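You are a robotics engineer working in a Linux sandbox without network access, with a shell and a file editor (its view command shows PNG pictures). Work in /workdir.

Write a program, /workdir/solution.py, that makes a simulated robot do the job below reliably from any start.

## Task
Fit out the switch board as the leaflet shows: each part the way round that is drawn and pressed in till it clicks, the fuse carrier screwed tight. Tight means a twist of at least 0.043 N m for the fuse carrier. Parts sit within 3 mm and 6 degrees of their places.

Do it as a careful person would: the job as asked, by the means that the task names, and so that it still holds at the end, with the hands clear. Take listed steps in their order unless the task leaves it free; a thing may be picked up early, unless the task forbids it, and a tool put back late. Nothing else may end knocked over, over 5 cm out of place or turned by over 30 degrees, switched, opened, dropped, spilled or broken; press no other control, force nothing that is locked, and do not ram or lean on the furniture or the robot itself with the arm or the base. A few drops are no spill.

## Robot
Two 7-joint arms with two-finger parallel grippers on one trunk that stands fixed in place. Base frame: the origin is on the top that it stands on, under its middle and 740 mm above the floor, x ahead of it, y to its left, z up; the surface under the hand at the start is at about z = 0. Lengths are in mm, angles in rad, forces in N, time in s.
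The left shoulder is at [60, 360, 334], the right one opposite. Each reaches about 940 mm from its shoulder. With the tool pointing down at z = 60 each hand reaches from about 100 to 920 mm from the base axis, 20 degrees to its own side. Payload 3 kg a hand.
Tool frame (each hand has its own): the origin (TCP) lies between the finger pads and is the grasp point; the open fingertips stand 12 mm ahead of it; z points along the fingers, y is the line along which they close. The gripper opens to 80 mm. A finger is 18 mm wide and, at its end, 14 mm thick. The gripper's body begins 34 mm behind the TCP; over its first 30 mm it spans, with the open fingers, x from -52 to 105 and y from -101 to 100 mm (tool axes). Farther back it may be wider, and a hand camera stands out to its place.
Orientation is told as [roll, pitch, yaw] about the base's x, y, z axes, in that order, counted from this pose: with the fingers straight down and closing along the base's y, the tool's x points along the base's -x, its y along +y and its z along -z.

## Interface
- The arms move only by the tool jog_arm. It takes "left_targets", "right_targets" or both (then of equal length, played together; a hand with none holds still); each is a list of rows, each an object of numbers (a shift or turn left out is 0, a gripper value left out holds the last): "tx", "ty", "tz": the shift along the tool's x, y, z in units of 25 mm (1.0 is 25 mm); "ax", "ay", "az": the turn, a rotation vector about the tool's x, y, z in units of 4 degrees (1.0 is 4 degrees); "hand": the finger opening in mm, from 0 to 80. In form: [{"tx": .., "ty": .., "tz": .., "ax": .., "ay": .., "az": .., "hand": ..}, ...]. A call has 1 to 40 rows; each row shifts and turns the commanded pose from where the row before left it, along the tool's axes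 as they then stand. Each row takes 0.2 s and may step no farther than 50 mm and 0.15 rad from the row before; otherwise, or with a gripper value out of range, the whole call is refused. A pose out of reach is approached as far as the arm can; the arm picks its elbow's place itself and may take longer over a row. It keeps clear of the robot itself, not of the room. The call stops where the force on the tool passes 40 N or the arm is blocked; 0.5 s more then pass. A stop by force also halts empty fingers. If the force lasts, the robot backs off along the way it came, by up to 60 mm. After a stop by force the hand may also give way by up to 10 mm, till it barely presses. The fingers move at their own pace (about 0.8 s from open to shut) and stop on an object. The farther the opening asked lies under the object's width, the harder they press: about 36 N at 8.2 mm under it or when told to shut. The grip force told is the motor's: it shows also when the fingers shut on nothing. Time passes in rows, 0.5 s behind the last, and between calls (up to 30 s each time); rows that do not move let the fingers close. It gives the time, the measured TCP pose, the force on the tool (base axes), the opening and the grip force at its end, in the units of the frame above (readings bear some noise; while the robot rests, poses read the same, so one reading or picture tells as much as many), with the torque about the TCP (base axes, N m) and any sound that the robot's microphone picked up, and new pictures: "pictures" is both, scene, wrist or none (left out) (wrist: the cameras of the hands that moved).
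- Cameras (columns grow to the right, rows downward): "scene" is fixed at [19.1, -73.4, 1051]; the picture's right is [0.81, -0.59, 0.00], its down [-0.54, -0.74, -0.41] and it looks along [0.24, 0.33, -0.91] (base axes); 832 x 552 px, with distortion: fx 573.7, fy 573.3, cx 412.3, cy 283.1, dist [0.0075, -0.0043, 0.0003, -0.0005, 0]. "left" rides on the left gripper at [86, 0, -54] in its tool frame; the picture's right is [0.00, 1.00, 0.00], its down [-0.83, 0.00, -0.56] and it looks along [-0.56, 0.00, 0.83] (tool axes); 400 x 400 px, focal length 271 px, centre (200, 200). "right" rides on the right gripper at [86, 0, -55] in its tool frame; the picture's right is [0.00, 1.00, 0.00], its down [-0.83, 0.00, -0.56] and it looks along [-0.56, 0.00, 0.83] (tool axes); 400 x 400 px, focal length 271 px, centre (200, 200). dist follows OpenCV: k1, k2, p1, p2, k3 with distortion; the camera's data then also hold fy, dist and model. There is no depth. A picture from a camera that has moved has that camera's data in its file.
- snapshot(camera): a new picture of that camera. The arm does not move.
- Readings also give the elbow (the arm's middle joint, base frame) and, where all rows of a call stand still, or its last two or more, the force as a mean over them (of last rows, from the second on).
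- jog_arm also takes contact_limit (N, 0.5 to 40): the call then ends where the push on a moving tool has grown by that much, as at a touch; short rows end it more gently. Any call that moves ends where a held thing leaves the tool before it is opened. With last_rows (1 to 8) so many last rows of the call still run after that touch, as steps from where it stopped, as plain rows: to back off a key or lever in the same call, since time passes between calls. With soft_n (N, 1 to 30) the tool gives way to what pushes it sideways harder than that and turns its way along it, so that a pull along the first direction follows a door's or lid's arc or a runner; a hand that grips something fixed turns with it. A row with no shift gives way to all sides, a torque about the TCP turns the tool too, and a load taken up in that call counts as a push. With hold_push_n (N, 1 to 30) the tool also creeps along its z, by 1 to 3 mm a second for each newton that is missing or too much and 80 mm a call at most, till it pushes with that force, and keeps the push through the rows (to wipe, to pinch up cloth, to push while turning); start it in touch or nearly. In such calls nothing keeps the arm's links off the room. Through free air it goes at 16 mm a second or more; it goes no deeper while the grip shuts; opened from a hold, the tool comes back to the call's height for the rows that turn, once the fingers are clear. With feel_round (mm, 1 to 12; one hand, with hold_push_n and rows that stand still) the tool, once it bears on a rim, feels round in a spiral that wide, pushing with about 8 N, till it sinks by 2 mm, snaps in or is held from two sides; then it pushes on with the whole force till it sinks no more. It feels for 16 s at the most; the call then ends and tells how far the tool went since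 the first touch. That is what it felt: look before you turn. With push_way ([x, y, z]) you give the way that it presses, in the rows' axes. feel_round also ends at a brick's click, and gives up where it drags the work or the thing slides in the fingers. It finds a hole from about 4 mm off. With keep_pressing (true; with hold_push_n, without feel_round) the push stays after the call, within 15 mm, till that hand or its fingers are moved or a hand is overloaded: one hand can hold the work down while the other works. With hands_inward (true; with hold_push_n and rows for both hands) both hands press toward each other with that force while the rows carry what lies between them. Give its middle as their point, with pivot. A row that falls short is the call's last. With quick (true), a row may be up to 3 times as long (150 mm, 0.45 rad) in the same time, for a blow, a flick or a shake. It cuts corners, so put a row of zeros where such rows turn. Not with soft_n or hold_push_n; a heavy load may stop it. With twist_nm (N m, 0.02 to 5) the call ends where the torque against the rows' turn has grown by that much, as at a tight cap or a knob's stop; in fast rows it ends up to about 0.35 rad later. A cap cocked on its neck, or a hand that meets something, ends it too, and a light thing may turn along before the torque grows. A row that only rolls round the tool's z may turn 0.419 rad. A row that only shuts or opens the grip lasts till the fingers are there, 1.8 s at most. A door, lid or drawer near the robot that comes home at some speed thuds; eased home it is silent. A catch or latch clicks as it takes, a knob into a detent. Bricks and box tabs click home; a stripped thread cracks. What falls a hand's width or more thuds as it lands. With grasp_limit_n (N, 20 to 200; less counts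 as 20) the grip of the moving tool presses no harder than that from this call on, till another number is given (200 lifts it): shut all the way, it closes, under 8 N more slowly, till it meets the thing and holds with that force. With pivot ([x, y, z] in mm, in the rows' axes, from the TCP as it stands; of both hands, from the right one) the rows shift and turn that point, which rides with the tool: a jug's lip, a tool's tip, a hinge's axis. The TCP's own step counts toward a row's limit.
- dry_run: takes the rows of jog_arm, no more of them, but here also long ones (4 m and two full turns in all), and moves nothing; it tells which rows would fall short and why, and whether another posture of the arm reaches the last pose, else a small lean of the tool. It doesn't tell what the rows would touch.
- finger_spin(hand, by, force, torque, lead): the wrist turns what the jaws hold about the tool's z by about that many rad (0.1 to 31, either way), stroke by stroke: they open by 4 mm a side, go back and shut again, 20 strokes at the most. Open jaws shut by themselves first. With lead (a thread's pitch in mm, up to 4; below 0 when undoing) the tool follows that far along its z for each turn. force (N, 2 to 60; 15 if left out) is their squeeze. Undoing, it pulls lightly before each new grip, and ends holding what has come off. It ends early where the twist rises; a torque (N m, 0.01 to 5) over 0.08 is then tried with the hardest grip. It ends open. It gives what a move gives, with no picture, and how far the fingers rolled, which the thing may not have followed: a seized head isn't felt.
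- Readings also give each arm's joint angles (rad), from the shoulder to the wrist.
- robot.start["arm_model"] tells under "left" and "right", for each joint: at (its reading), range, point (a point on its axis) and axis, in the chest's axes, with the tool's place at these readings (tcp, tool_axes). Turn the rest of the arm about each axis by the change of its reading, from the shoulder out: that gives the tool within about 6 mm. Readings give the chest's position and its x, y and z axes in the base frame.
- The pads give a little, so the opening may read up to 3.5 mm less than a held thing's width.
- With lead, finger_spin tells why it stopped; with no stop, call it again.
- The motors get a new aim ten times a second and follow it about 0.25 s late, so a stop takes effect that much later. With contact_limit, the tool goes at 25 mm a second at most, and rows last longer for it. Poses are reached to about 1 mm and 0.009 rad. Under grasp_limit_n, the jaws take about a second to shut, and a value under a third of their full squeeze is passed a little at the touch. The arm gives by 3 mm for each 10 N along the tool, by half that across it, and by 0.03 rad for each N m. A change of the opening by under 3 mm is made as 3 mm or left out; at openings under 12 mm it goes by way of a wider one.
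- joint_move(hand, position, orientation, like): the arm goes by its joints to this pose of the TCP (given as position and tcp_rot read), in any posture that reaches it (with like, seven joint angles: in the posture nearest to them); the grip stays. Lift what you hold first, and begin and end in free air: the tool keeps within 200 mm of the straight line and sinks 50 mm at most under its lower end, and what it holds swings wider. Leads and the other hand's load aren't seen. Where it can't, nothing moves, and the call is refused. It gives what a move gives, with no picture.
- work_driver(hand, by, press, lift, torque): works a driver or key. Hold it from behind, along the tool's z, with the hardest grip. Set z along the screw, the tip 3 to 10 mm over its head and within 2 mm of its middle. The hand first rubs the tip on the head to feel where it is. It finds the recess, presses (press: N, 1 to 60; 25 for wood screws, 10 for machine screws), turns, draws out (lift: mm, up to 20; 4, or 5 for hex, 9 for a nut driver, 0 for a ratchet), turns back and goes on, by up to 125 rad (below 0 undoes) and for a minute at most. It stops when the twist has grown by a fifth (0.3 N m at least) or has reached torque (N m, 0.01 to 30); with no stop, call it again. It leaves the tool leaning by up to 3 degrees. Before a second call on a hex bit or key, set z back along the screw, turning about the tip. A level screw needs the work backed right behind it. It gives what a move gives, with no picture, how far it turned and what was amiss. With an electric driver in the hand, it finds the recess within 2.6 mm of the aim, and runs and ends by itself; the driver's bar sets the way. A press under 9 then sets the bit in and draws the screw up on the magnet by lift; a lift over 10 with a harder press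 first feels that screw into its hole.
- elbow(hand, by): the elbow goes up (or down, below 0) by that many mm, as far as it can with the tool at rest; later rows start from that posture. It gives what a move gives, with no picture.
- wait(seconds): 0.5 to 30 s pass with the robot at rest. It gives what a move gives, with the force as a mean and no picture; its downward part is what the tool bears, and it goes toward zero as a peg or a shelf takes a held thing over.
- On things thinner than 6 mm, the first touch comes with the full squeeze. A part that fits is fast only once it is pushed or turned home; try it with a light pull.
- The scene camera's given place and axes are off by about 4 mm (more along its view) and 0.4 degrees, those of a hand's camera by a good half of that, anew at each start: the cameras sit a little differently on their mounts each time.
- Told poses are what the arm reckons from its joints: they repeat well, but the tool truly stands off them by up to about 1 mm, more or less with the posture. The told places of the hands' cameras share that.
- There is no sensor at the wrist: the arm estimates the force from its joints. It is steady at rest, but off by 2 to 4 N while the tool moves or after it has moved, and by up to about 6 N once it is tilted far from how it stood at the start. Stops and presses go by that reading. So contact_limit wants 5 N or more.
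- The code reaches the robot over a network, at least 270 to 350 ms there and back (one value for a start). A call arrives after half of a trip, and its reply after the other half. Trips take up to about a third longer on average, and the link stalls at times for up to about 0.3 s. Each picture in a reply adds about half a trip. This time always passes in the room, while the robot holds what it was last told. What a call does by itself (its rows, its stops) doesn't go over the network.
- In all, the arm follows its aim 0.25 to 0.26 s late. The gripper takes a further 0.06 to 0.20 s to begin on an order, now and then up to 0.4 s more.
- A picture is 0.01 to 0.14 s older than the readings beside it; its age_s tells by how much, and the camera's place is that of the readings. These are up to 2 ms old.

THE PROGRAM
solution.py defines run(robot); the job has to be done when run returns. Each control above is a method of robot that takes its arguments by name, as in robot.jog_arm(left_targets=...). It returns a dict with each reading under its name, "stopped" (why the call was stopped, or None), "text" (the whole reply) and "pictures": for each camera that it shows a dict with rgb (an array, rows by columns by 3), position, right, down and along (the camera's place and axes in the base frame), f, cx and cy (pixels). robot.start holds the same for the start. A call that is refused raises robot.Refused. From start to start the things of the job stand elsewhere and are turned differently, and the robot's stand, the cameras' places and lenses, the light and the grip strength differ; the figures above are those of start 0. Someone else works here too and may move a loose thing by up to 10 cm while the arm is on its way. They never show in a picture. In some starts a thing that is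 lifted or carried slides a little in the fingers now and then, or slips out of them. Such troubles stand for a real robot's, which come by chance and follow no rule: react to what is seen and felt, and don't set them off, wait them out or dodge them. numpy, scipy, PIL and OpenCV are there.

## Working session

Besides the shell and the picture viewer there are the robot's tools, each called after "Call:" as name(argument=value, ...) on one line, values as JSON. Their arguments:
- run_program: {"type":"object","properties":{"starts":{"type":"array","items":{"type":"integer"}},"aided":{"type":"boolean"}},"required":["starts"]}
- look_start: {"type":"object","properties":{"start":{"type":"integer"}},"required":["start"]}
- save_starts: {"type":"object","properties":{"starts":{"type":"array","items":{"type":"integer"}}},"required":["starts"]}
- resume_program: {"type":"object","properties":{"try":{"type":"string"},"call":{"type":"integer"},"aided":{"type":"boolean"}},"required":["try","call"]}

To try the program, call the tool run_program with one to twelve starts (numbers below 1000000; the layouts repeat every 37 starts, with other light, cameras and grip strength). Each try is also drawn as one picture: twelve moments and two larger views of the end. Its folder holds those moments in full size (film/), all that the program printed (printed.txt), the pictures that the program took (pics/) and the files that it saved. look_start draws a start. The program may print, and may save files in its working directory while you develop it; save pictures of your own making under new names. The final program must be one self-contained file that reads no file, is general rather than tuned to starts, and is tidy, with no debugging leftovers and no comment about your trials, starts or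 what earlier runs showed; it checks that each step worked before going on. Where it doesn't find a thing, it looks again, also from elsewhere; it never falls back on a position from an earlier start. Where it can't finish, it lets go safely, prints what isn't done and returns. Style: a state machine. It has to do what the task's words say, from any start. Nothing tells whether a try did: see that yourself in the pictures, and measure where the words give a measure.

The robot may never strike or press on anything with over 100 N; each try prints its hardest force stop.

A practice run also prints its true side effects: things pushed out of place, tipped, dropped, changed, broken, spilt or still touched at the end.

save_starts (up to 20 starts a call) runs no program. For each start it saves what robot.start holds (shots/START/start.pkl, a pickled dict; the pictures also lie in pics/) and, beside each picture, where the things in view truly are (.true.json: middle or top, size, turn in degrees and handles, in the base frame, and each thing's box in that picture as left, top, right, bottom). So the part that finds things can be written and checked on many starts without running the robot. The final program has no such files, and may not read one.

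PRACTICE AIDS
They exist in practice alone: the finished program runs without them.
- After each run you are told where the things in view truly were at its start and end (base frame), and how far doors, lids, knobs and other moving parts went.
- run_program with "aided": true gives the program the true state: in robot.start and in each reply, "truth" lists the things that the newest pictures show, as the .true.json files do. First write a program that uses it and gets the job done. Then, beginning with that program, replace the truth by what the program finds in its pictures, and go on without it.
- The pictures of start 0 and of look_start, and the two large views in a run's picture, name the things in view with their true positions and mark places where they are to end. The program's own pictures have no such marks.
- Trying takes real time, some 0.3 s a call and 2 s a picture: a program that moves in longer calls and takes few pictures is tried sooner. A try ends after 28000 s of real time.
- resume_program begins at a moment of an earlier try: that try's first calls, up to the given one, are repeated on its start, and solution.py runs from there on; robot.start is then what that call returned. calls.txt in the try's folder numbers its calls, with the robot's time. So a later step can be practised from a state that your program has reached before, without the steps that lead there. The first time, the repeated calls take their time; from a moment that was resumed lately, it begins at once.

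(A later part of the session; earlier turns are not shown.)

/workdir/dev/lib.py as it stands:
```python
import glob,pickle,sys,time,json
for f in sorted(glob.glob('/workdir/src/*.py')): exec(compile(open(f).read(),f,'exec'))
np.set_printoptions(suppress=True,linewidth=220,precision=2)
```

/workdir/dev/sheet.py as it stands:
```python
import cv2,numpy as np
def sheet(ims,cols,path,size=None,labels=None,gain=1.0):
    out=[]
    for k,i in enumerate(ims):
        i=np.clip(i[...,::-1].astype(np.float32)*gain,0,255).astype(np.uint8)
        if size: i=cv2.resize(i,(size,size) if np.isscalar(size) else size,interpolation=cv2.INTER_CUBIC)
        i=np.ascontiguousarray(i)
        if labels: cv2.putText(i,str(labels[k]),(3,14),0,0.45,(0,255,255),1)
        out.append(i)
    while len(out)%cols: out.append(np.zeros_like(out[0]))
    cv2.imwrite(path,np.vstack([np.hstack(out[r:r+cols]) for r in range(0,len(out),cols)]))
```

```bash
cd /workdir; cat src/40_plan.py
```

```text
# ----------------------------------------------------------------------------
# The leaflet's steps, and the grips that serve them
# ----------------------------------------------------------------------------

class Step:
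    """One part and its seat, in the frame of the box."""

    def __init__(self, kind, column=0.0, row=0.0, height=0.0, depth=BODY, turns=1):
        self.kind, self.depth = kind, depth
        self.seats = [shift(column * PITCH, row * ROW, DECK + height) @ turn(Z, 2 * np.pi * k / turns)
                      for k in range(turns)]


STEPS = [Step("grid plate", depth=RIM, turns=2),
         *[Step("white switch", column, 1) for column in (-2.5, -1.5, -0.5, 0.5)],
         Step("fan regulator", 2, 1),
         Step("socket", -2, -1),
         Step("red switch", -0.5, -1),
         Step("pilot lamp", 0.5, -1, turns=2),
         Step("fuse holder", 1.5, -1),
         Step("charging port", 2.5, -1, turns=2),
         Step("fuse carrier", 1.5, -1, height=FLANGE + 1.5, depth=21.5, turns=12),
         Step("knob", 2, 1, height=FLANGE + 1, depth=10.0, turns=12)]


def board(steps):
    """The shape of the box with the parts of these steps on it."""
    solids = list(SHAPES["back box"].solids)
    for step in steps:
        hidden = -PLATE_THICK if step.kind == "grid plate" else 0
        solids += [(apply(step.seats[0], points), paint) for points, paint in SHAPES[step.kind].solids
                   if points[:, 2].max() > hidden]
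    return Shape(solids, spacing=3.0)


class Way(collections.namedtuple("Way", "cost thing hand grip width posture purpose goal spare",
                                 defaults=[None] * 7 + [()])):
    """How a thing is to be taken, what is done with it next, where it may go and what space it must leave free."""

    def __lt__(self, other):
        return self.cost < other.cost

    def __bool__(self):
        return bool(np.isfinite(self.cost))


NO_WAY = Way(np.inf)
DEAD_END = 30.0
HOVER = 70.0
SPARE = 14.0
CAP, KNOB = 16.0, 27.0
BAR = 2 * ROW - SLOT
TILTS = (0, -8, 8, -16, 16, -24, 24, -31, 33, 43, 53)
EDGE_GRIPS = [(0.33, 18, -35), (0.4, 18, -35), (-0.33, 11, 55), (0.47, 18, -35), (-0.33, 7, 58)]  # offset, depth, tilt
MEETINGS = [shift(x, y, z) for z in (130, 180) for x in (420, 380, 340) for y in (0, -70, 90)]


def front_grips(kind):
    """The part's poses in the tool frame with which it can be fitted, and its width there."""
    if kind == "grid plate":
        return [inv(shift(s * PITCH / 2, 0, -1.5) @ turn(Z, yaw) @ DOWN) for s in (-1, 1) for yaw in (0, np.pi)], BAR
    if kind == "knob":
        return [inv(shift(z=13) @ turn(Z, yaw * DEG) @ DOWN) for yaw in range(0, 360, 30)], KNOB
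    if kind == "fuse carrier":
        return [inv(shift(z=18) @ turn(Z, yaw * DEG) @ DOWN) for yaw in range(0, 360, 30)], CAP
    return [inv(shift(z=12.5) @ turn(Z, yaw) @ DOWN) for yaw in (0, np.pi)], FLANGE_LENGTH


def extent(shape, axis):
    return abs(axis) @ (shape.high - shape.low)


def from_above(point, closing, tilt=0.0, tips=2.0):
    """The tool's pose that closes along a level line over a point, with its fingertips at a given height."""
    closing = unit(closing * (1, 1, 0))
    height = tips + FINGERTIP * np.cos(tilt) + 9 * abs(np.sin(tilt))
    return frame(np.cross(closing, -Z), closing, -Z, (*point[:2], height)) @ turn(Y, tilt)


def side_grip(kind, pose):
    """For a part that lies on its side: the grip that leaves its face to the other hand, and its width there."""
    closing = np.cross(Z, pose[:3, 2])
    if kind == "fuse carrier":
        return inv(from_above(apply(pose, (0, 0, -3)), closing)) @ pose, CAP
    across = abs(closing @ pose[:3, 0]) > 0.7
    width = extent(SHAPES[kind], X) - 3 if across else BODY_LENGTH
    point = apply(pose, (0, 0, -12.5))
    return inv(from_above(point, closing, tips=max(point[2] - 9, 2))) @ pose, width


def taking_grip(kind, side):
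    """The front grip with which the other hand takes a part out of a side grip, and its width there."""
    toward = unit(inv(side)[:3, 2] * (1, 1, 0))
    if kind != "fuse carrier":
        toward = np.round(toward)
    grips, width = front_grips(kind)
    grip = inv(frame(toward, np.cross(-Z, toward), -Z, inv(grips[0])[:3, 3]))
    return grip, width if kind == "fuse carrier" else extent(SHAPES[kind], grip[1, :3])


def heading(thing):
    """The bearing of a module's most level axis, or of a round part's own."""
    axis = abs(thing.pose[2, :3]).argmin() if thing.kind in MODULES else 2
    return np.arctan2(thing.pose[1, axis], thing.pose[0, axis])


def slant(thing, closing):
    """The angle by which fingers that close along a line meet a small part's faces askew."""
    cosines = np.minimum(abs(closing @ thing.pose[:3, :3]), 1)
    return np.arccos(cosines.max() if thing.kind in MODULES else max(cosines[2], min(norm(cosines[:2]), 1)))


def carrying_grips(thing, done):
    """(doubt, grip, width) for carrying a thing to another place, the least doubtful first."""
    if thing.kind == "board" and done > 3:
        return [(0, grip @ inv(STEPS[3].seats[0]), FLANGE_LENGTH) for grip in front_grips(STEPS[3].kind)[0]]
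    if thing.kind in ("grid plate", "board"):
        return [(0, grip @ shift(z=-DECK * (thing.kind == "board")), BAR) for grip in front_grips("grid plate")[0]]
    if thing.kind == "back box":
        return [(0, inv(turn(Z, k * np.pi / 2) @ shift((PLATE_SIZE[k % 2] - WALL) / 2, 0, BOX_HEIGHT - 8)
                        @ turn(Z, yaw * DEG) @ DOWN), WALL) for k in range(4) for yaw in (-90, 90)]
    pose, grips = thing.pose, []
    bulk, corners = apply(pose, thing.shape.bulk), apply(pose, thing.shape.corners)
    usual = list(itertools.product((0, -0.25, 0.25), (18, 11, 7)[:2 + thing.askew], TILTS, [0]))
    last_resorts = [(*grip, DEAD_END + 0.6 * rank) for rank, grip in enumerate(EDGE_GRIPS)]
    for yaw in range(0, 360, 5):
        closing, beside = turn(Z, heading(thing) + yaw * DEG)[:3, :2].T
        span, breadth = corners @ closing, bulk @ beside
        skew = np.interp(slant(thing, closing) / DEG, (7, 15, 45), (0, 2.5, 3))
        for offset, depth, tilt, doubt in last_resorts if yaw % 15 else usual + last_resorts:
            point = (closing * (span.min() + np.ptp(span) / 2)
                     + beside * (breadth.min() + np.ptp(breadth) * (0.5 + offset)))
            tool = from_above(point, closing, tilt * DEG, max(bulk[:, 2].max() - depth, 2))
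            doubt += skew + abs(tilt) / 50 + 2 * abs(offset) + (18 - depth) / 12
            grips.append((doubt, inv(tool) @ pose, 4 * np.ceil(np.ptp(span) / 4)))
    return sorted(grips, key=lambda grip: grip[0])


def wrong_way_up(kind, pose):
    return pose[2, 2] < (0.9 if kind == "knob" else -0.5)


def rests_for(thing):
    """How a thing may be laid down: as it lies or, if it lies the wrong way up, tipped so far that it topples on."""
    pose = thing.pose
    if thing.kind in BIG_PARTS:
        return [np.eye(4)]
    tipped = [turn(turn(Z, heading(thing) + yaw * DEG)[:3, 0], 70 * DEG) @ pose for yaw in range(0, 360, 90)]
    return [pose] + [rest for rest in tipped if wrong_way_up(thing.kind, pose) and rest[2, 2] > pose[2, 2] + 0.4]


def approach(tool):
    """The short path to a grasp or a seat."""
    return [tool @ shift(z=-HOVER), tool @ shift(z=-HOVER / 3), tool]


class Planner:
    """Weighs which thing is taken next, by which hand and how, and where it goes."""

    def __init__(self, room, hands):
        self.room, self.hands = room, hands

    def grasp_costs(self, hand, thing, poses, grips, width):
        """Costs and postures for taking a thing from poses, or leaving it there; more where the camera can't see it."""
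        paths = np.reshape([approach(pose @ inv(grip)) for pose, grip in zip(poses, grips)], (-1, 3, 4, 4))
        costs, postures = hand.reach(paths, hand_balls(min(width + SPARE, OPEN)), ignore=[thing])
        if thing.kind in SMALL_PARTS and len(paths):
            middles = np.array([apply(pose, thing.shape.middle) for pose in poses])
            costs += 0.7 * self.room.base.obstacle().hides(middles[:, None], (paths[:, :2] @ CAMERA)[..., :3, 3]).sum(1)
        return costs, postures

    def seating(self, hand, step, grip):
        """Cost, posture and seat for fitting a part that is held so."""
        balls = np.vstack([hand_balls(54), load_balls(SHAPES[step.kind], grip)])
        paths = [approach(self.room.base.pose @ seat @ inv(grip)) for seat in step.seats]
        costs, postures = hand.reach(paths, balls, self.room.things)
        costs[1:] += 0.5 * (len(step.seats) == 2 and step.kind != "grid plate")
        return costs.min(), postures[costs.argmin()], step.seats[costs.argmin()]

    def meeting(self, giver, side, taking):
        """Cost, postures and the part's pose for a handover, both hands leaning to their own sides."""
        lean = turn(Z, -giver.side * np.pi / 2) @ DOWN @ turn(Y, -45 * DEG) @ side
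        poses = [place @ lean for place in MEETINGS]
        given, giving = giver.reach([[pose @ inv(side), pose @ inv(side) @ shift(z=-HOVER)] for pose in poses],
                                    hand_balls(OPEN), wanted=25)
        taken, postures = giver.partner.reach([approach(pose @ inv(taking)) for pose in poses],
                                              hand_balls(OPEN), wanted=25)
        costs = given + taken + [pose[2, 3] / 200 + sum(
            thing.obstacle().distance(pose[:3, 3] * (1, 1, 0) + 30 * Z) < 50
            for thing in self.room.things if thing.kind in BIG_PARTS) for pose in poses]
        best = costs.argmin()
        return costs[best], giving[best], postures[best], poses[best]

    def direct(self, step, thing, poses):
        """For each pose of a part, the best way to its seat."""
        best = [NO_WAY] * len(poses)
        if wrong_way_up(thing.kind, poses[0]) or thing.askew and thing.kind in SMALL_PARTS:
            return best
        for hand in self.hands:
            if poses[0][2, 2] > 0.9:
                (grips, width), purpose = front_grips(thing.kind), State.INSERT
                ways = [(grip, self.seating(hand, step, grip)[0]) for grip in grips]
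            else:
                (grip, width), purpose = side_grip(thing.kind, poses[0]), State.HAND_OVER
                taking, _ = taking_grip(thing.kind, grip)
                ways = [(grip, min(self.seating(hand.partner, step, taking)[0], 4.0)
                         + (4 if abs(taking[1, 1]) < 0.9 and thing.kind != "fuse carrier" else 0))]
            for grip, later in ways:
                if np.isfinite(later):
                    costs, postures = self.grasp_costs(hand, thing, poses, [grip] * len(poses), width)
                    best = [min(old, Way(cost + later, thing, hand, grip, width, posture, purpose))
                            for old, cost, posture in zip(best, costs, postures)]
        return best

    def pickups(self, thing, rest=None):
        """The best ways to lift a thing from where it lies, if asked so that it can be laid down another way."""
        ways, grips, balls = [], carrying_grips(thing, self.room.done), hand_balls(OPEN)
        if rest is not None and thing.kind in SMALL_PARTS:
            tools = rested(thing.shape, rest, (0, 0)) @ inv([grip for _, grip, _ in grips])
            grips = list(itertools.compress(grips, clearance(placed(tools, balls), balls[:, 3], []) > 0))
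        for start in range(0, len(grips), 130):
            if ways and min(ways).cost < grips[start][0] + 0.6:
                break
            some = sorted(grips[start:start + 130], key=lambda grip: grip[2])
            for width, group in itertools.groupby(some, key=lambda grip: grip[2]):
                doubts, alike, _ = zip(*group)
                for hand in self.hands:
                    costs, postures = self.grasp_costs(hand, thing, [thing.pose] * len(alike), alike, width)
                    ways += [Way(cost, thing, hand, grip, width, posture, State.SET_DOWN)
                             for cost, grip, posture in zip(costs + doubts, alike, postures) if np.isfinite(cost)]
        return sorted(ways)[:6]

    def free_poses(self, thing, rest, obstacles):
        """Poses on the bench with the most room round them, those between the arms first."""
        cell = 10
        xs, ys = np.arange(100, 620, cell), np.arange(-340, self.room.edge, cell)
        points = np.stack(np.broadcast_arrays(xs[:, None], ys, 10.0), -1)
        room = np.float32(np.min([obstacle.distance(points) for obstacle in obstacles], 0))
        points = points[(points[..., 0] > 190) & (points[..., 0] < 520)]
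        poses = []
        for yaw in range(0, 360, 45 if thing.kind in BIG_PARTS else 30):
            pose = rested(thing.shape, turn(Z, yaw * DEG) @ rest, (0, 0))
            outline = points[:, None] + apply(pose, load_balls(thing.shape, np.eye(4))[:, :3])
            free = sample(room, (outline[..., 1::-1] - (ys[0], xs[0])) / cell).min(1) - 14
            merit = np.where(free > 4, np.minimum(free, 60) - 0.08 * norm(points - (370, 40, 10)), -np.inf)
            for _ in range(6):
                if np.isfinite(merit.max()):
                    place = points[merit.argmax()]
                    poses.append(shift(*place[:2]) @ pose)
                    merit[norm(points - place) < 60] = -np.inf
        return poses

    def plate_costs(self):
        """For each hand, how awkward it is to take the plate: where it lies, or where the other hand can put it."""
        plate = next((thing for thing in self.room.things if thing.kind == "grid plate"), None)
        if plate is None:
            return np.zeros(len(self.hands))
        grips = front_grips(plate.kind)[0]
        places = [plate.pose, *self.free_poses(plate, plate.pose, self.room.obstacles([plate]))]
        poses = np.repeat(places, len(grips), 0)
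        costs = np.array([self.grasp_costs(hand, plate, poses, itertools.cycle(grips), BAR)[0] for hand in self.hands])
        costs = costs.reshape(len(self.hands), -1, len(grips)).min(2)
        return np.minimum(np.minimum(costs[:, 0], 1 + costs.max(0).min()), 8) / 2

    def board_costs(self, poses):
        """How awkward the work is with the box at each of these poses, also if it gets shifted a little."""
        poses = np.array(poses)
        costs = self.seat_costs(poses)
        for offset in 8 * np.array([X, -X, Y, -Y]):
            left = costs < 4
            if left.any():
                costs[left] = np.clip(self.seat_costs(shift(*offset) @ poses[left]), costs[left], 4)
        return costs

    def seat_costs(self, poses):
        """How awkward the seats are to reach and the carrier to turn, with the box at each of these poses."""
        balls, spin = hand_balls(CAP + 8), np.array(STEPS[-2].seats) @ inv(front_grips("fuse carrier")[0][0])
        free = clearance(placed(poses[:, None] @ spin, balls), balls[:, 3], self.room.leaflets).min(1)
        worst = np.where(free > 8, 0.0, np.inf)
        for step in self.room.steps:
            grips, left = front_grips(step.kind)[0][:4], np.isfinite(worst)
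            paths = [approach(raised(pose, 5) @ step.seats[0] @ inv(grip)) for pose in poses[left] for grip in grips]
            costs = np.array([hand.reach(paths, hand_balls(54), self.room.things)[0] for hand in self.hands])
            if step.kind == "grid plate":
                costs += self.plate_costs()[:, None]
            worst[left] = np.maximum(worst[left], costs.min(0).reshape(-1, len(grips)).min(1))
        return worst

    def loose_parts(self):
        return [thing for thing in self.room.things if thing.kind in SMALL_PARTS and thing.kind != "fuse stand"]

    def in_the_way(self, pose):
        """The loose parts that lie where the box would stand at this pose."""
        site = Obstacle.between(SHAPES["back box"].low, SHAPES["back box"].high, pose=pose)
        return [part for part in self.loose_parts() if site.distance(part.obstacle().corners()).min() < 8]

    def destinations(self, thing, rest, spare):
        """Poses at which a thing may be left, and what each costs from there on; a lifted box keeps to its goal."""
        room = self.room
        poses = self.free_poses(thing, rest, room.obstacles([thing]) + list(spare))
        if thing is room.base:
            if thing in room.things:
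                poses += self.free_poses(thing, rest, room.obstacles([thing] + self.loose_parts()) + list(spare))
            elif not self.in_the_way(rest):
                poses.append(rest)
            extra = [0.7 * len(self.in_the_way(pose)) - 2 * (pose is rest) for pose in poses]
            return poses, self.board_costs(poses) + extra if poses else []
        if wrong_way_up(thing.kind, rest) or thing.askew:
            return poses, np.full(len(poses), 14 - 10 * max(rest[2, 2], -0.95) * wrong_way_up(thing.kind, rest))
        step = next(step for step in room.steps if step.kind == thing.kind)
        return poses, np.minimum([way.cost for way in self.direct(step, thing, poses)], DEAD_END) if poses else []

    def detour(self, thing, spare=()):
        """The best way to carry a thing to a better place, or to turn it over."""
        ways = [NO_WAY]
        for rest in rests_for(thing):
            starts = self.pickups(thing, rest)
            poses, later = self.destinations(thing, rest, spare) if starts else ([], [])
            for way in starts if poses else []:
                costs = self.grasp_costs(way.hand, thing, poses, [way.grip] * len(poses), way.width)[0] + later
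                ways.append(way._replace(cost=way.cost + 1 + costs.min(), goal=poses[costs.argmin()], spare=spare))
        return min(ways)

    def rescue(self):
        """The way to lay a thing on the bench that has fallen on something else; the plate is fitted from there."""
        return min([self.detour(thing) for thing in self.room.things if thing.askew and thing.kind != "grid plate"],
                   default=NO_WAY)

    def move_board(self):
        """The way to carry the board to a better place, or first a part that lies there."""
        way = self.detour(self.room.base)
        if not way:
            return self.make_room(self.room.base)
        spare = [Obstacle.between((-100, -90, 0), (100, 90, 60), 10, way.goal)]
        return min([self.detour(part, spare) for part in self.in_the_way(way.goal)], default=way)

    def make_room(self, thing):
        """The way to carry off a neighbour that keeps the hands from a thing, the culprit first if there is one."""
        room, spare = self.room, [Obstacle(shift(*thing.middle), (0, 0, 0), 150)]
        fixed = [thing] + [other for other in room.things if other.kind == "fuse stand"] + [room.base] * (room.done > 1)
        distances = {other: thing.obstacle().distance(other.obstacle().corners()).min() + 200 * (other is room.base)
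                     for other in room.things if other not in fixed and other.obstacle().distance(thing.middle) < 160}
        near = sorted(distances, key=distances.get)
        for other in itertools.chain((other for other in near if self.frees(thing, [other])), near):
            way = self.detour(other, spare)
            if way:
                return way
        return NO_WAY

    def frees(self, thing, others, base=None):
        """Whether a thing can be lifted well once others are gone, if given with another shape on the box."""
        things, shape = self.room.things, self.room.base.shape
        self.room.things, self.room.base.shape = [each for each in things if each not in others], base or shape
        ways = self.pickups(thing)
        self.room.things, self.room.base.shape = things, shape
        return bool(ways) and ways[0].cost < (4 if base is None else 3)

    def preparation(self):
        """While the board is bare: the way to move it if it stands badly, or a part that it would shut in."""
        room, finished = self.room, board(STEPS[:-2])
        if self.board_costs([room.base.pose])[0] > 3:
            return self.move_board()
        loose = [thing for thing in room.things if thing is not room.base and thing.kind != "fuse stand"]
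        for thing in self.loose_parts():
            if room.base.obstacle().distance(thing.middle) < 170 and not self.frees(thing, loose, finished):
                way = self.detour(thing)
                way = way if way.cost < 7 else self.make_room(thing) or way
                if way:
                    return way
        return NO_WAY

    def next_way(self, parts):
        """The best way to bring one of these parts nearer to its seat."""
        step = self.room.steps[0]
        grips = front_grips(step.kind)[0]
        if np.isinf([self.seating(hand, step, grip)[0] for hand in self.hands for grip in grips]).all():
            return self.move_board()
        way = min(self.direct(step, thing, [thing.pose])[0] for thing in parts)
        if way.cost > 3.5:
            way = min(way, *[self.detour(thing) for thing in parts])
        return way if way.cost < DEAD_END else min(self.make_room(thing) for thing in parts) or way

    def viewpoint(self, place, side):
        """Cost, hand, posture and pose for a free look at a place, if possible from a given side."""
        poses = np.array([shift(*place) @ turn(Z, yaw * DEG) @ DOWN @ turn(Y, tilt * DEG) @ shift(z=-distance)
                          for distance in (190, 240) for tilt in (0, -20) for yaw in range(0, 360, 30)])
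        eyes = (poses @ CAMERA)[:, :3, 3]
        extra = norm(eyes - place) / 95
        extra += [5 * any(screen.hides(place[None], eye)[0] for screen in self.room.screens()
                          if screen.distance(place) > 0) for eye in eyes]
        extra -= 3 * unit(eyes - place) @ side
        options = []
        for hand in self.hands:
            costs, postures = hand.reach(poses[:, None], hand.balls(), wanted=25)
            hindered = hand.load.kind in BIG_PARTS if hand.load else hand.partner.load is not None
            costs += extra + 0.3 * abs(postures - hand.joints).max(1) + (0, 20 if hand.load else 10)[hindered]
            options.append((costs.min(), hand, postures[costs.argmin()], poses[costs.argmin()]))
        return min(options, key=lambda option: option[0])
```

```bash
cd /workdir; cat dev/data.py; cat dev/trace.py; grep -n "#224" runs/048_start166/trace.txt
```

```text
import pickle,sys; sys.path.insert(0,'dev')
from sheet import *
exec(open('dev/lib.py').read())
exec(open('dev/trace.py').read().split('import builtins')[0])
NM={'socket module':'socket','regulator knob':'knob','wooden back box':'back box'}
def true_pose(t):
    n=NM.get(t['name'],t['name']); sh=SHAPES[n]
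    return n,shift(*t['centre'])@turn(Z,t['yaw']*DEG)@turn(Y,-t['tilt']*DEG)@shift(*-sh.middle)
def truths(r): return [true_pose(t) for t in r['truth'] if NM.get(t['name'],t['name']) in SHAPES]
np.set_printoptions(precision=2,suppress=True,linewidth=220)
Thing.askew=False; Job.place=None; Job.looked=False
class H:
    def __init__(s,name): s.name=name; s.mount=np.eye(4); s.bench=np.array([4.4,.25,-.28])
class Run:
    """Views and saved job states of a traced run."""
    def __init__(s,name):
        s.dir=glob.glob(f'runs/{name}*')[0]; looks,s.saves=pickle.load(open(s.dir+'/log.pkl','rb')); s.looks={r['n']:r for r in looks}
        last=s.job(max(s.saves)[0]); s.hands={h.name:h for h in last.hands}
    def job(s,n,state=None):
        j=loads(s.saves[max(k for k in s.saves if k[0]<=n and state in (None,k[1]))]); j.room.__dict__.setdefault('fallen',set()); j.room.__dict__.setdefault('bumps',[]); return j
    def view(s,n):
        r=s.looks[n]; h=H(r['hand']); h.pose,h.opening=r['pose'],r['opening']; h.mount,h.bench=s.hands[h.name].mount,s.hands[h.name].bench
        f=sorted(glob.glob(f"{s.dir}/pics/*t.png"),key=lambda f:int(f.split('/')[-1].split('_')[0]))[-len(s.looks):][sorted(s.looks).index(n)]; pic=json.load(open(f[:-3]+'json')); pic['rgb']=cv2.imread(f)[...,::-1]
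        v=View(h,pic).behind_fingers(); v.raw=pic['rgb']; v.rec=r; return v
def overlay(sh,T,v,size=320,reach=2,backdrop='table',pad=10):
    P,d,w,_=find_edges(sh,T,v,reach,backdrop); px=v.project(P); a=np.clip(v.project(apply(T,sh.corners)),0,400)
    m=(a.min(0)+a.max(0))/2; s=size/(np.ptp(a,axis=0).max()+pad); A=np.array([[s,0,size/2-m[0]*s],[0,s,size/2-m[1]*s]])
    im=cv2.warpAffine(np.uint8(255*(np.clip(v.image,0,255)/255)**.7),A,(size,size),flags=cv2.INTER_CUBIC)
    for q,dd,ww in zip(px@A[:,:2].T+A[:,2],d,w): cv2.circle(im,tuple(int(round(a)) for a in q),1,(0,255,255) if abs(dd)<.8 and ww>.1 else (255,0,255),-1)
    return im


# ---- development tracing ----
import pickle, io, base64, zlib, time, traceback
np.set_printoptions(suppress=True, linewidth=200, precision=2)
G = globals()
class _P(pickle.Pickler):
    def persistent_id(s, o):
        if isinstance(o, _R): return 'robot'
        if isinstance(o, State): return 'state ' + o.name
        if isinstance(o, type) and G.get(o.__name__) is o: return 'cls ' + o.__name__
        if isinstance(o, Shape):
            for k, v in SHAPES.items():
                if v is o: return 'shape ' + k
        if isinstance(o, dict) and 'rgb' in o: return 'none'
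class _U(pickle.Unpickler):
    robot = None
    def persistent_load(s, p):
        a, _, b = p.partition(' ')
        return {'robot': lambda: s.robot, 'state': lambda: State[b], 'cls': lambda: G[b], 'shape': lambda: SHAPES[b], 'none': lambda: None}[a]()
def dumps(o):
    f = io.BytesIO(); _P(f).dump(o); return zlib.compress(f.getvalue())
def loads(b, robot=None):
    u = _U(io.BytesIO(zlib.decompress(b))); u.robot = robot; return u.load()
class _R:
    def __init__(s, robot): s.r, s.n, s.start, s.Refused, s.truth, s.state, s.looks, s.saves, s.clock = robot, 0, robot.start, robot.Refused, None, '', [], {}, 0
    def __getattr__(s, name):
        def call(**kw):
            r = getattr(s.r, name)(**kw)
            s.n += 1
            s.truth = r.get('truth'); s.clock = r.get('clock', s.clock)
            if name == 'joint_move' and abs(np.array(r[kw['hand'] + '_joint angles']) - kw['like']).max() > 0.25: print('   #%d POSTURE' % s.n, np.array(kw['like']), r[kw['hand'] + '_joint angles'])
            if name != 'snapshot':
                odd = {k: v for k, v in r.items() if 'joints allow' not in k and not k.startswith('stopped') and k not in ('text', 'stops so far', 'head pan, tilt', 'pictures', 'truth', 'clock', 'stopped') and not k.startswith(('left_', 'right_', 'chest', 'stopped in'))}
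                if odd or r.get('stopped') or 'hold_push_n' in kw or name not in ('jog_arm', 'joint_move'):
                    h = kw.get('hand') or ('left' if 'left_targets' in kw else 'right')
                    print('   #%d' % s.n, name, str(r.get('stopped'))[:90], odd, 'F', r.get(h + '_force'), 'w', r.get(h + '_gripper_width'))
            return r
        return call
import builtins
TRACE = io.StringIO()
def print(*a, **k): builtins.print(*a, **k, file=TRACE)
def true_near(robot, p):
    T = [t for t in robot.truth or [] if norm(np.array(t['centre']) - p) < 25]
    return [(t['name'], (np.array(t['centre']) - p).round(1).tolist(), t['yaw'], t.get('tilt')) for t in T]
def install(job, R):
    look, follow, grip = Hand.look, Thing.follow, Hand.measure_grip
    def _look(h):
        v = look(h)
        R.looks.append(dict(n=R.n, hand=h.name, state=R.state, pose=h.pose, opening=h.opening, mount=h.mount, bench=h.bench, truth=R.truth,
                            load=h.load and h.load.kind, grip=h.grip, step=job.room.steps and job.room.steps[0].kind, done=job.room.done))
        return v
    def _follow(t, views, *a, **k):
        p = t.pose; n0 = len(FITS); ok = follow(t, views, *a, **k); d = twist(p, t.pose)
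        if R.state in ('FETCH', 'INSERT', 'VERIFY', 'PRESS') or not ok: print('   #%d follow' % R.n, t.kind, ok, np.array(FITS[n0:]), (t.pose - p)[:3, 3], '%.1f' % (norm(d[3:]) / DEG), true_near(R, t.middle) if VERBOSE else '')
        return ok
    def _grip(h, *a, **k):
        p = h.grip; n0 = len(FITS); r = grip(h, *a, **k); d = twist(np.eye(4), h.grip @ inv(p))
        print('   #%d grip' % R.n, np.array(FITS[n0:] if len(FITS) - n0 < 4 else [FITS[n0], max(FITS[n0:]), FITS[-1]]), (h.grip - p)[:3, 3], d[3:] / DEG)
        return r
    f0, t0 = G['fit'], G['tell_apart']
    def _fit(*a, **k):
        r = f0(*a, **k); FITS.append(r[1]); return r
    def _tell(*a, **k):
        r = t0(*a, **k); FITS.append(-max(x[1] for x in r.values())); return r
    b0, m0, press, enter = G['best_fit'], G['face_match'], Hand.press, Job.enter
    def _best(*a, **k):
        r = b0(*a, **k)
        if R.state == 'VERIFY' and a[3] is IN_SEAT: print('   seen %.2f' % r[1], twist(a[4], r[0]), job.caught)
        return r
    def _face(*a):
        r = m0(*a); FITS.append(-r); return r
    def _press(h, limit, **k):
        press(h, limit, **k)
        if R.state == 'INSERT': print('   nudged' if limit < 15 else '   pressed', twist(h.pose, job.aim(0)), h.sounds)
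        else: print('   pressed again', h.pose[2, 3], h.sounds)
    def _enter(j, hand, step):
        try: enter(j, hand, step)
        finally:
            if hand.load: print('   entered', twist(hand.pose, j.aim(0)))
    G['fit'], G['tell_apart'], G['best_fit'], G['face_match'], Hand.press, Job.enter = _fit, _tell, _best, _face, _press, _enter
    Hand.look, Thing.follow, Hand.measure_grip = _look, _follow, _grip
    for st in State:
        if st is State.END: continue
        def wrap(fn, st=st):
            def go(self):
                R.state = st.name; R.saves[R.n, st.name] = dumps(self); c = time.process_time(); n0 = len(FITS)
                if st is not State.CHOOSE: print('#%d %.0fs %s %s' % (R.n, R.clock, st.name, self.step.kind if self.room.steps else ''))
                if STOP and (st.name, self.room.done) == STOP: return State.END
                try: out = fn(self)
                except Setback: raise
                except Exception: print('CRASH', traceback.format_exc()[-700:]); raise
                if st is State.CHOOSE and out is State.FETCH:
                    w = self.way; print('   way %.1f' % w.cost, w.thing.kind, w.thing.middle.round(), w.hand.name, w.purpose.name, 'tilt %.0f' % (np.arccos(min(1, -(w.thing.pose @ inv(w.grip))[2, 2])) / DEG), 'w', w.width, 'cpu %.1f' % (time.process_time() - c))
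                if st is State.HAND_OVER: print('   fits', np.array(FITS[n0:]))
                if st in (State.SURVEY, State.LOOK_AROUND):
                    print('   things', '; '.join('%s%s %d,%d%s' % (t.kind, '!' if t.sure else '', *t.middle[:2], ' ASKEW z%.0f' % t.middle[2] if t.askew else '') for t in self.room.things), 'clutter', len(self.room.clutter))
                return out
            return go
        setattr(Job, st.name.lower(), wrap(getattr(Job, st.name.lower())))
FITS, VERBOSE = [], True
def Job_fresh(job, R): return [Hand(h.name, h.arm, R, h.readings, job.room).parked for h in job.hands]
def run(robot):
    R = _R(robot)
    if RESUME:
        R.n, first, blob = RESUME
        job = loads(base64.b64decode(blob), R); job.hands[0].readings.update(robot.start)
        for h, f in zip(job.hands, Job_fresh(job, R)): h.parked = f
    else:
        job, first = Job(R), 'RISE'
    install(job, R)
    if first != 'RISE': Job.rise = lambda self: State[first]
    try:
        HOOK(job, R) if HOOK else job.work()
    except Exception:
        traceback.print_exc(); print(traceback.format_exc()[-900:])
    finally:
        R.saves[R.n, 'LAST'] = dumps(job)
        pickle.dump((R.looks, R.saves), open('log.pkl', 'wb'))
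        print('END #%d %.0fs fitted %d cpu %.0f' % (R.n, R.clock, job.room.done, time.process_time()))
        open('trace.txt', 'w').write(TRACE.getvalue()); builtins.print(TRACE.getvalue().splitlines()[-1])
98:   #224 jog_arm stopped in row 1 (left hand): the force on the tool passed its limit at 112 N (the reading {} F [1.4, 1.1, 0.1] w 40.0
```

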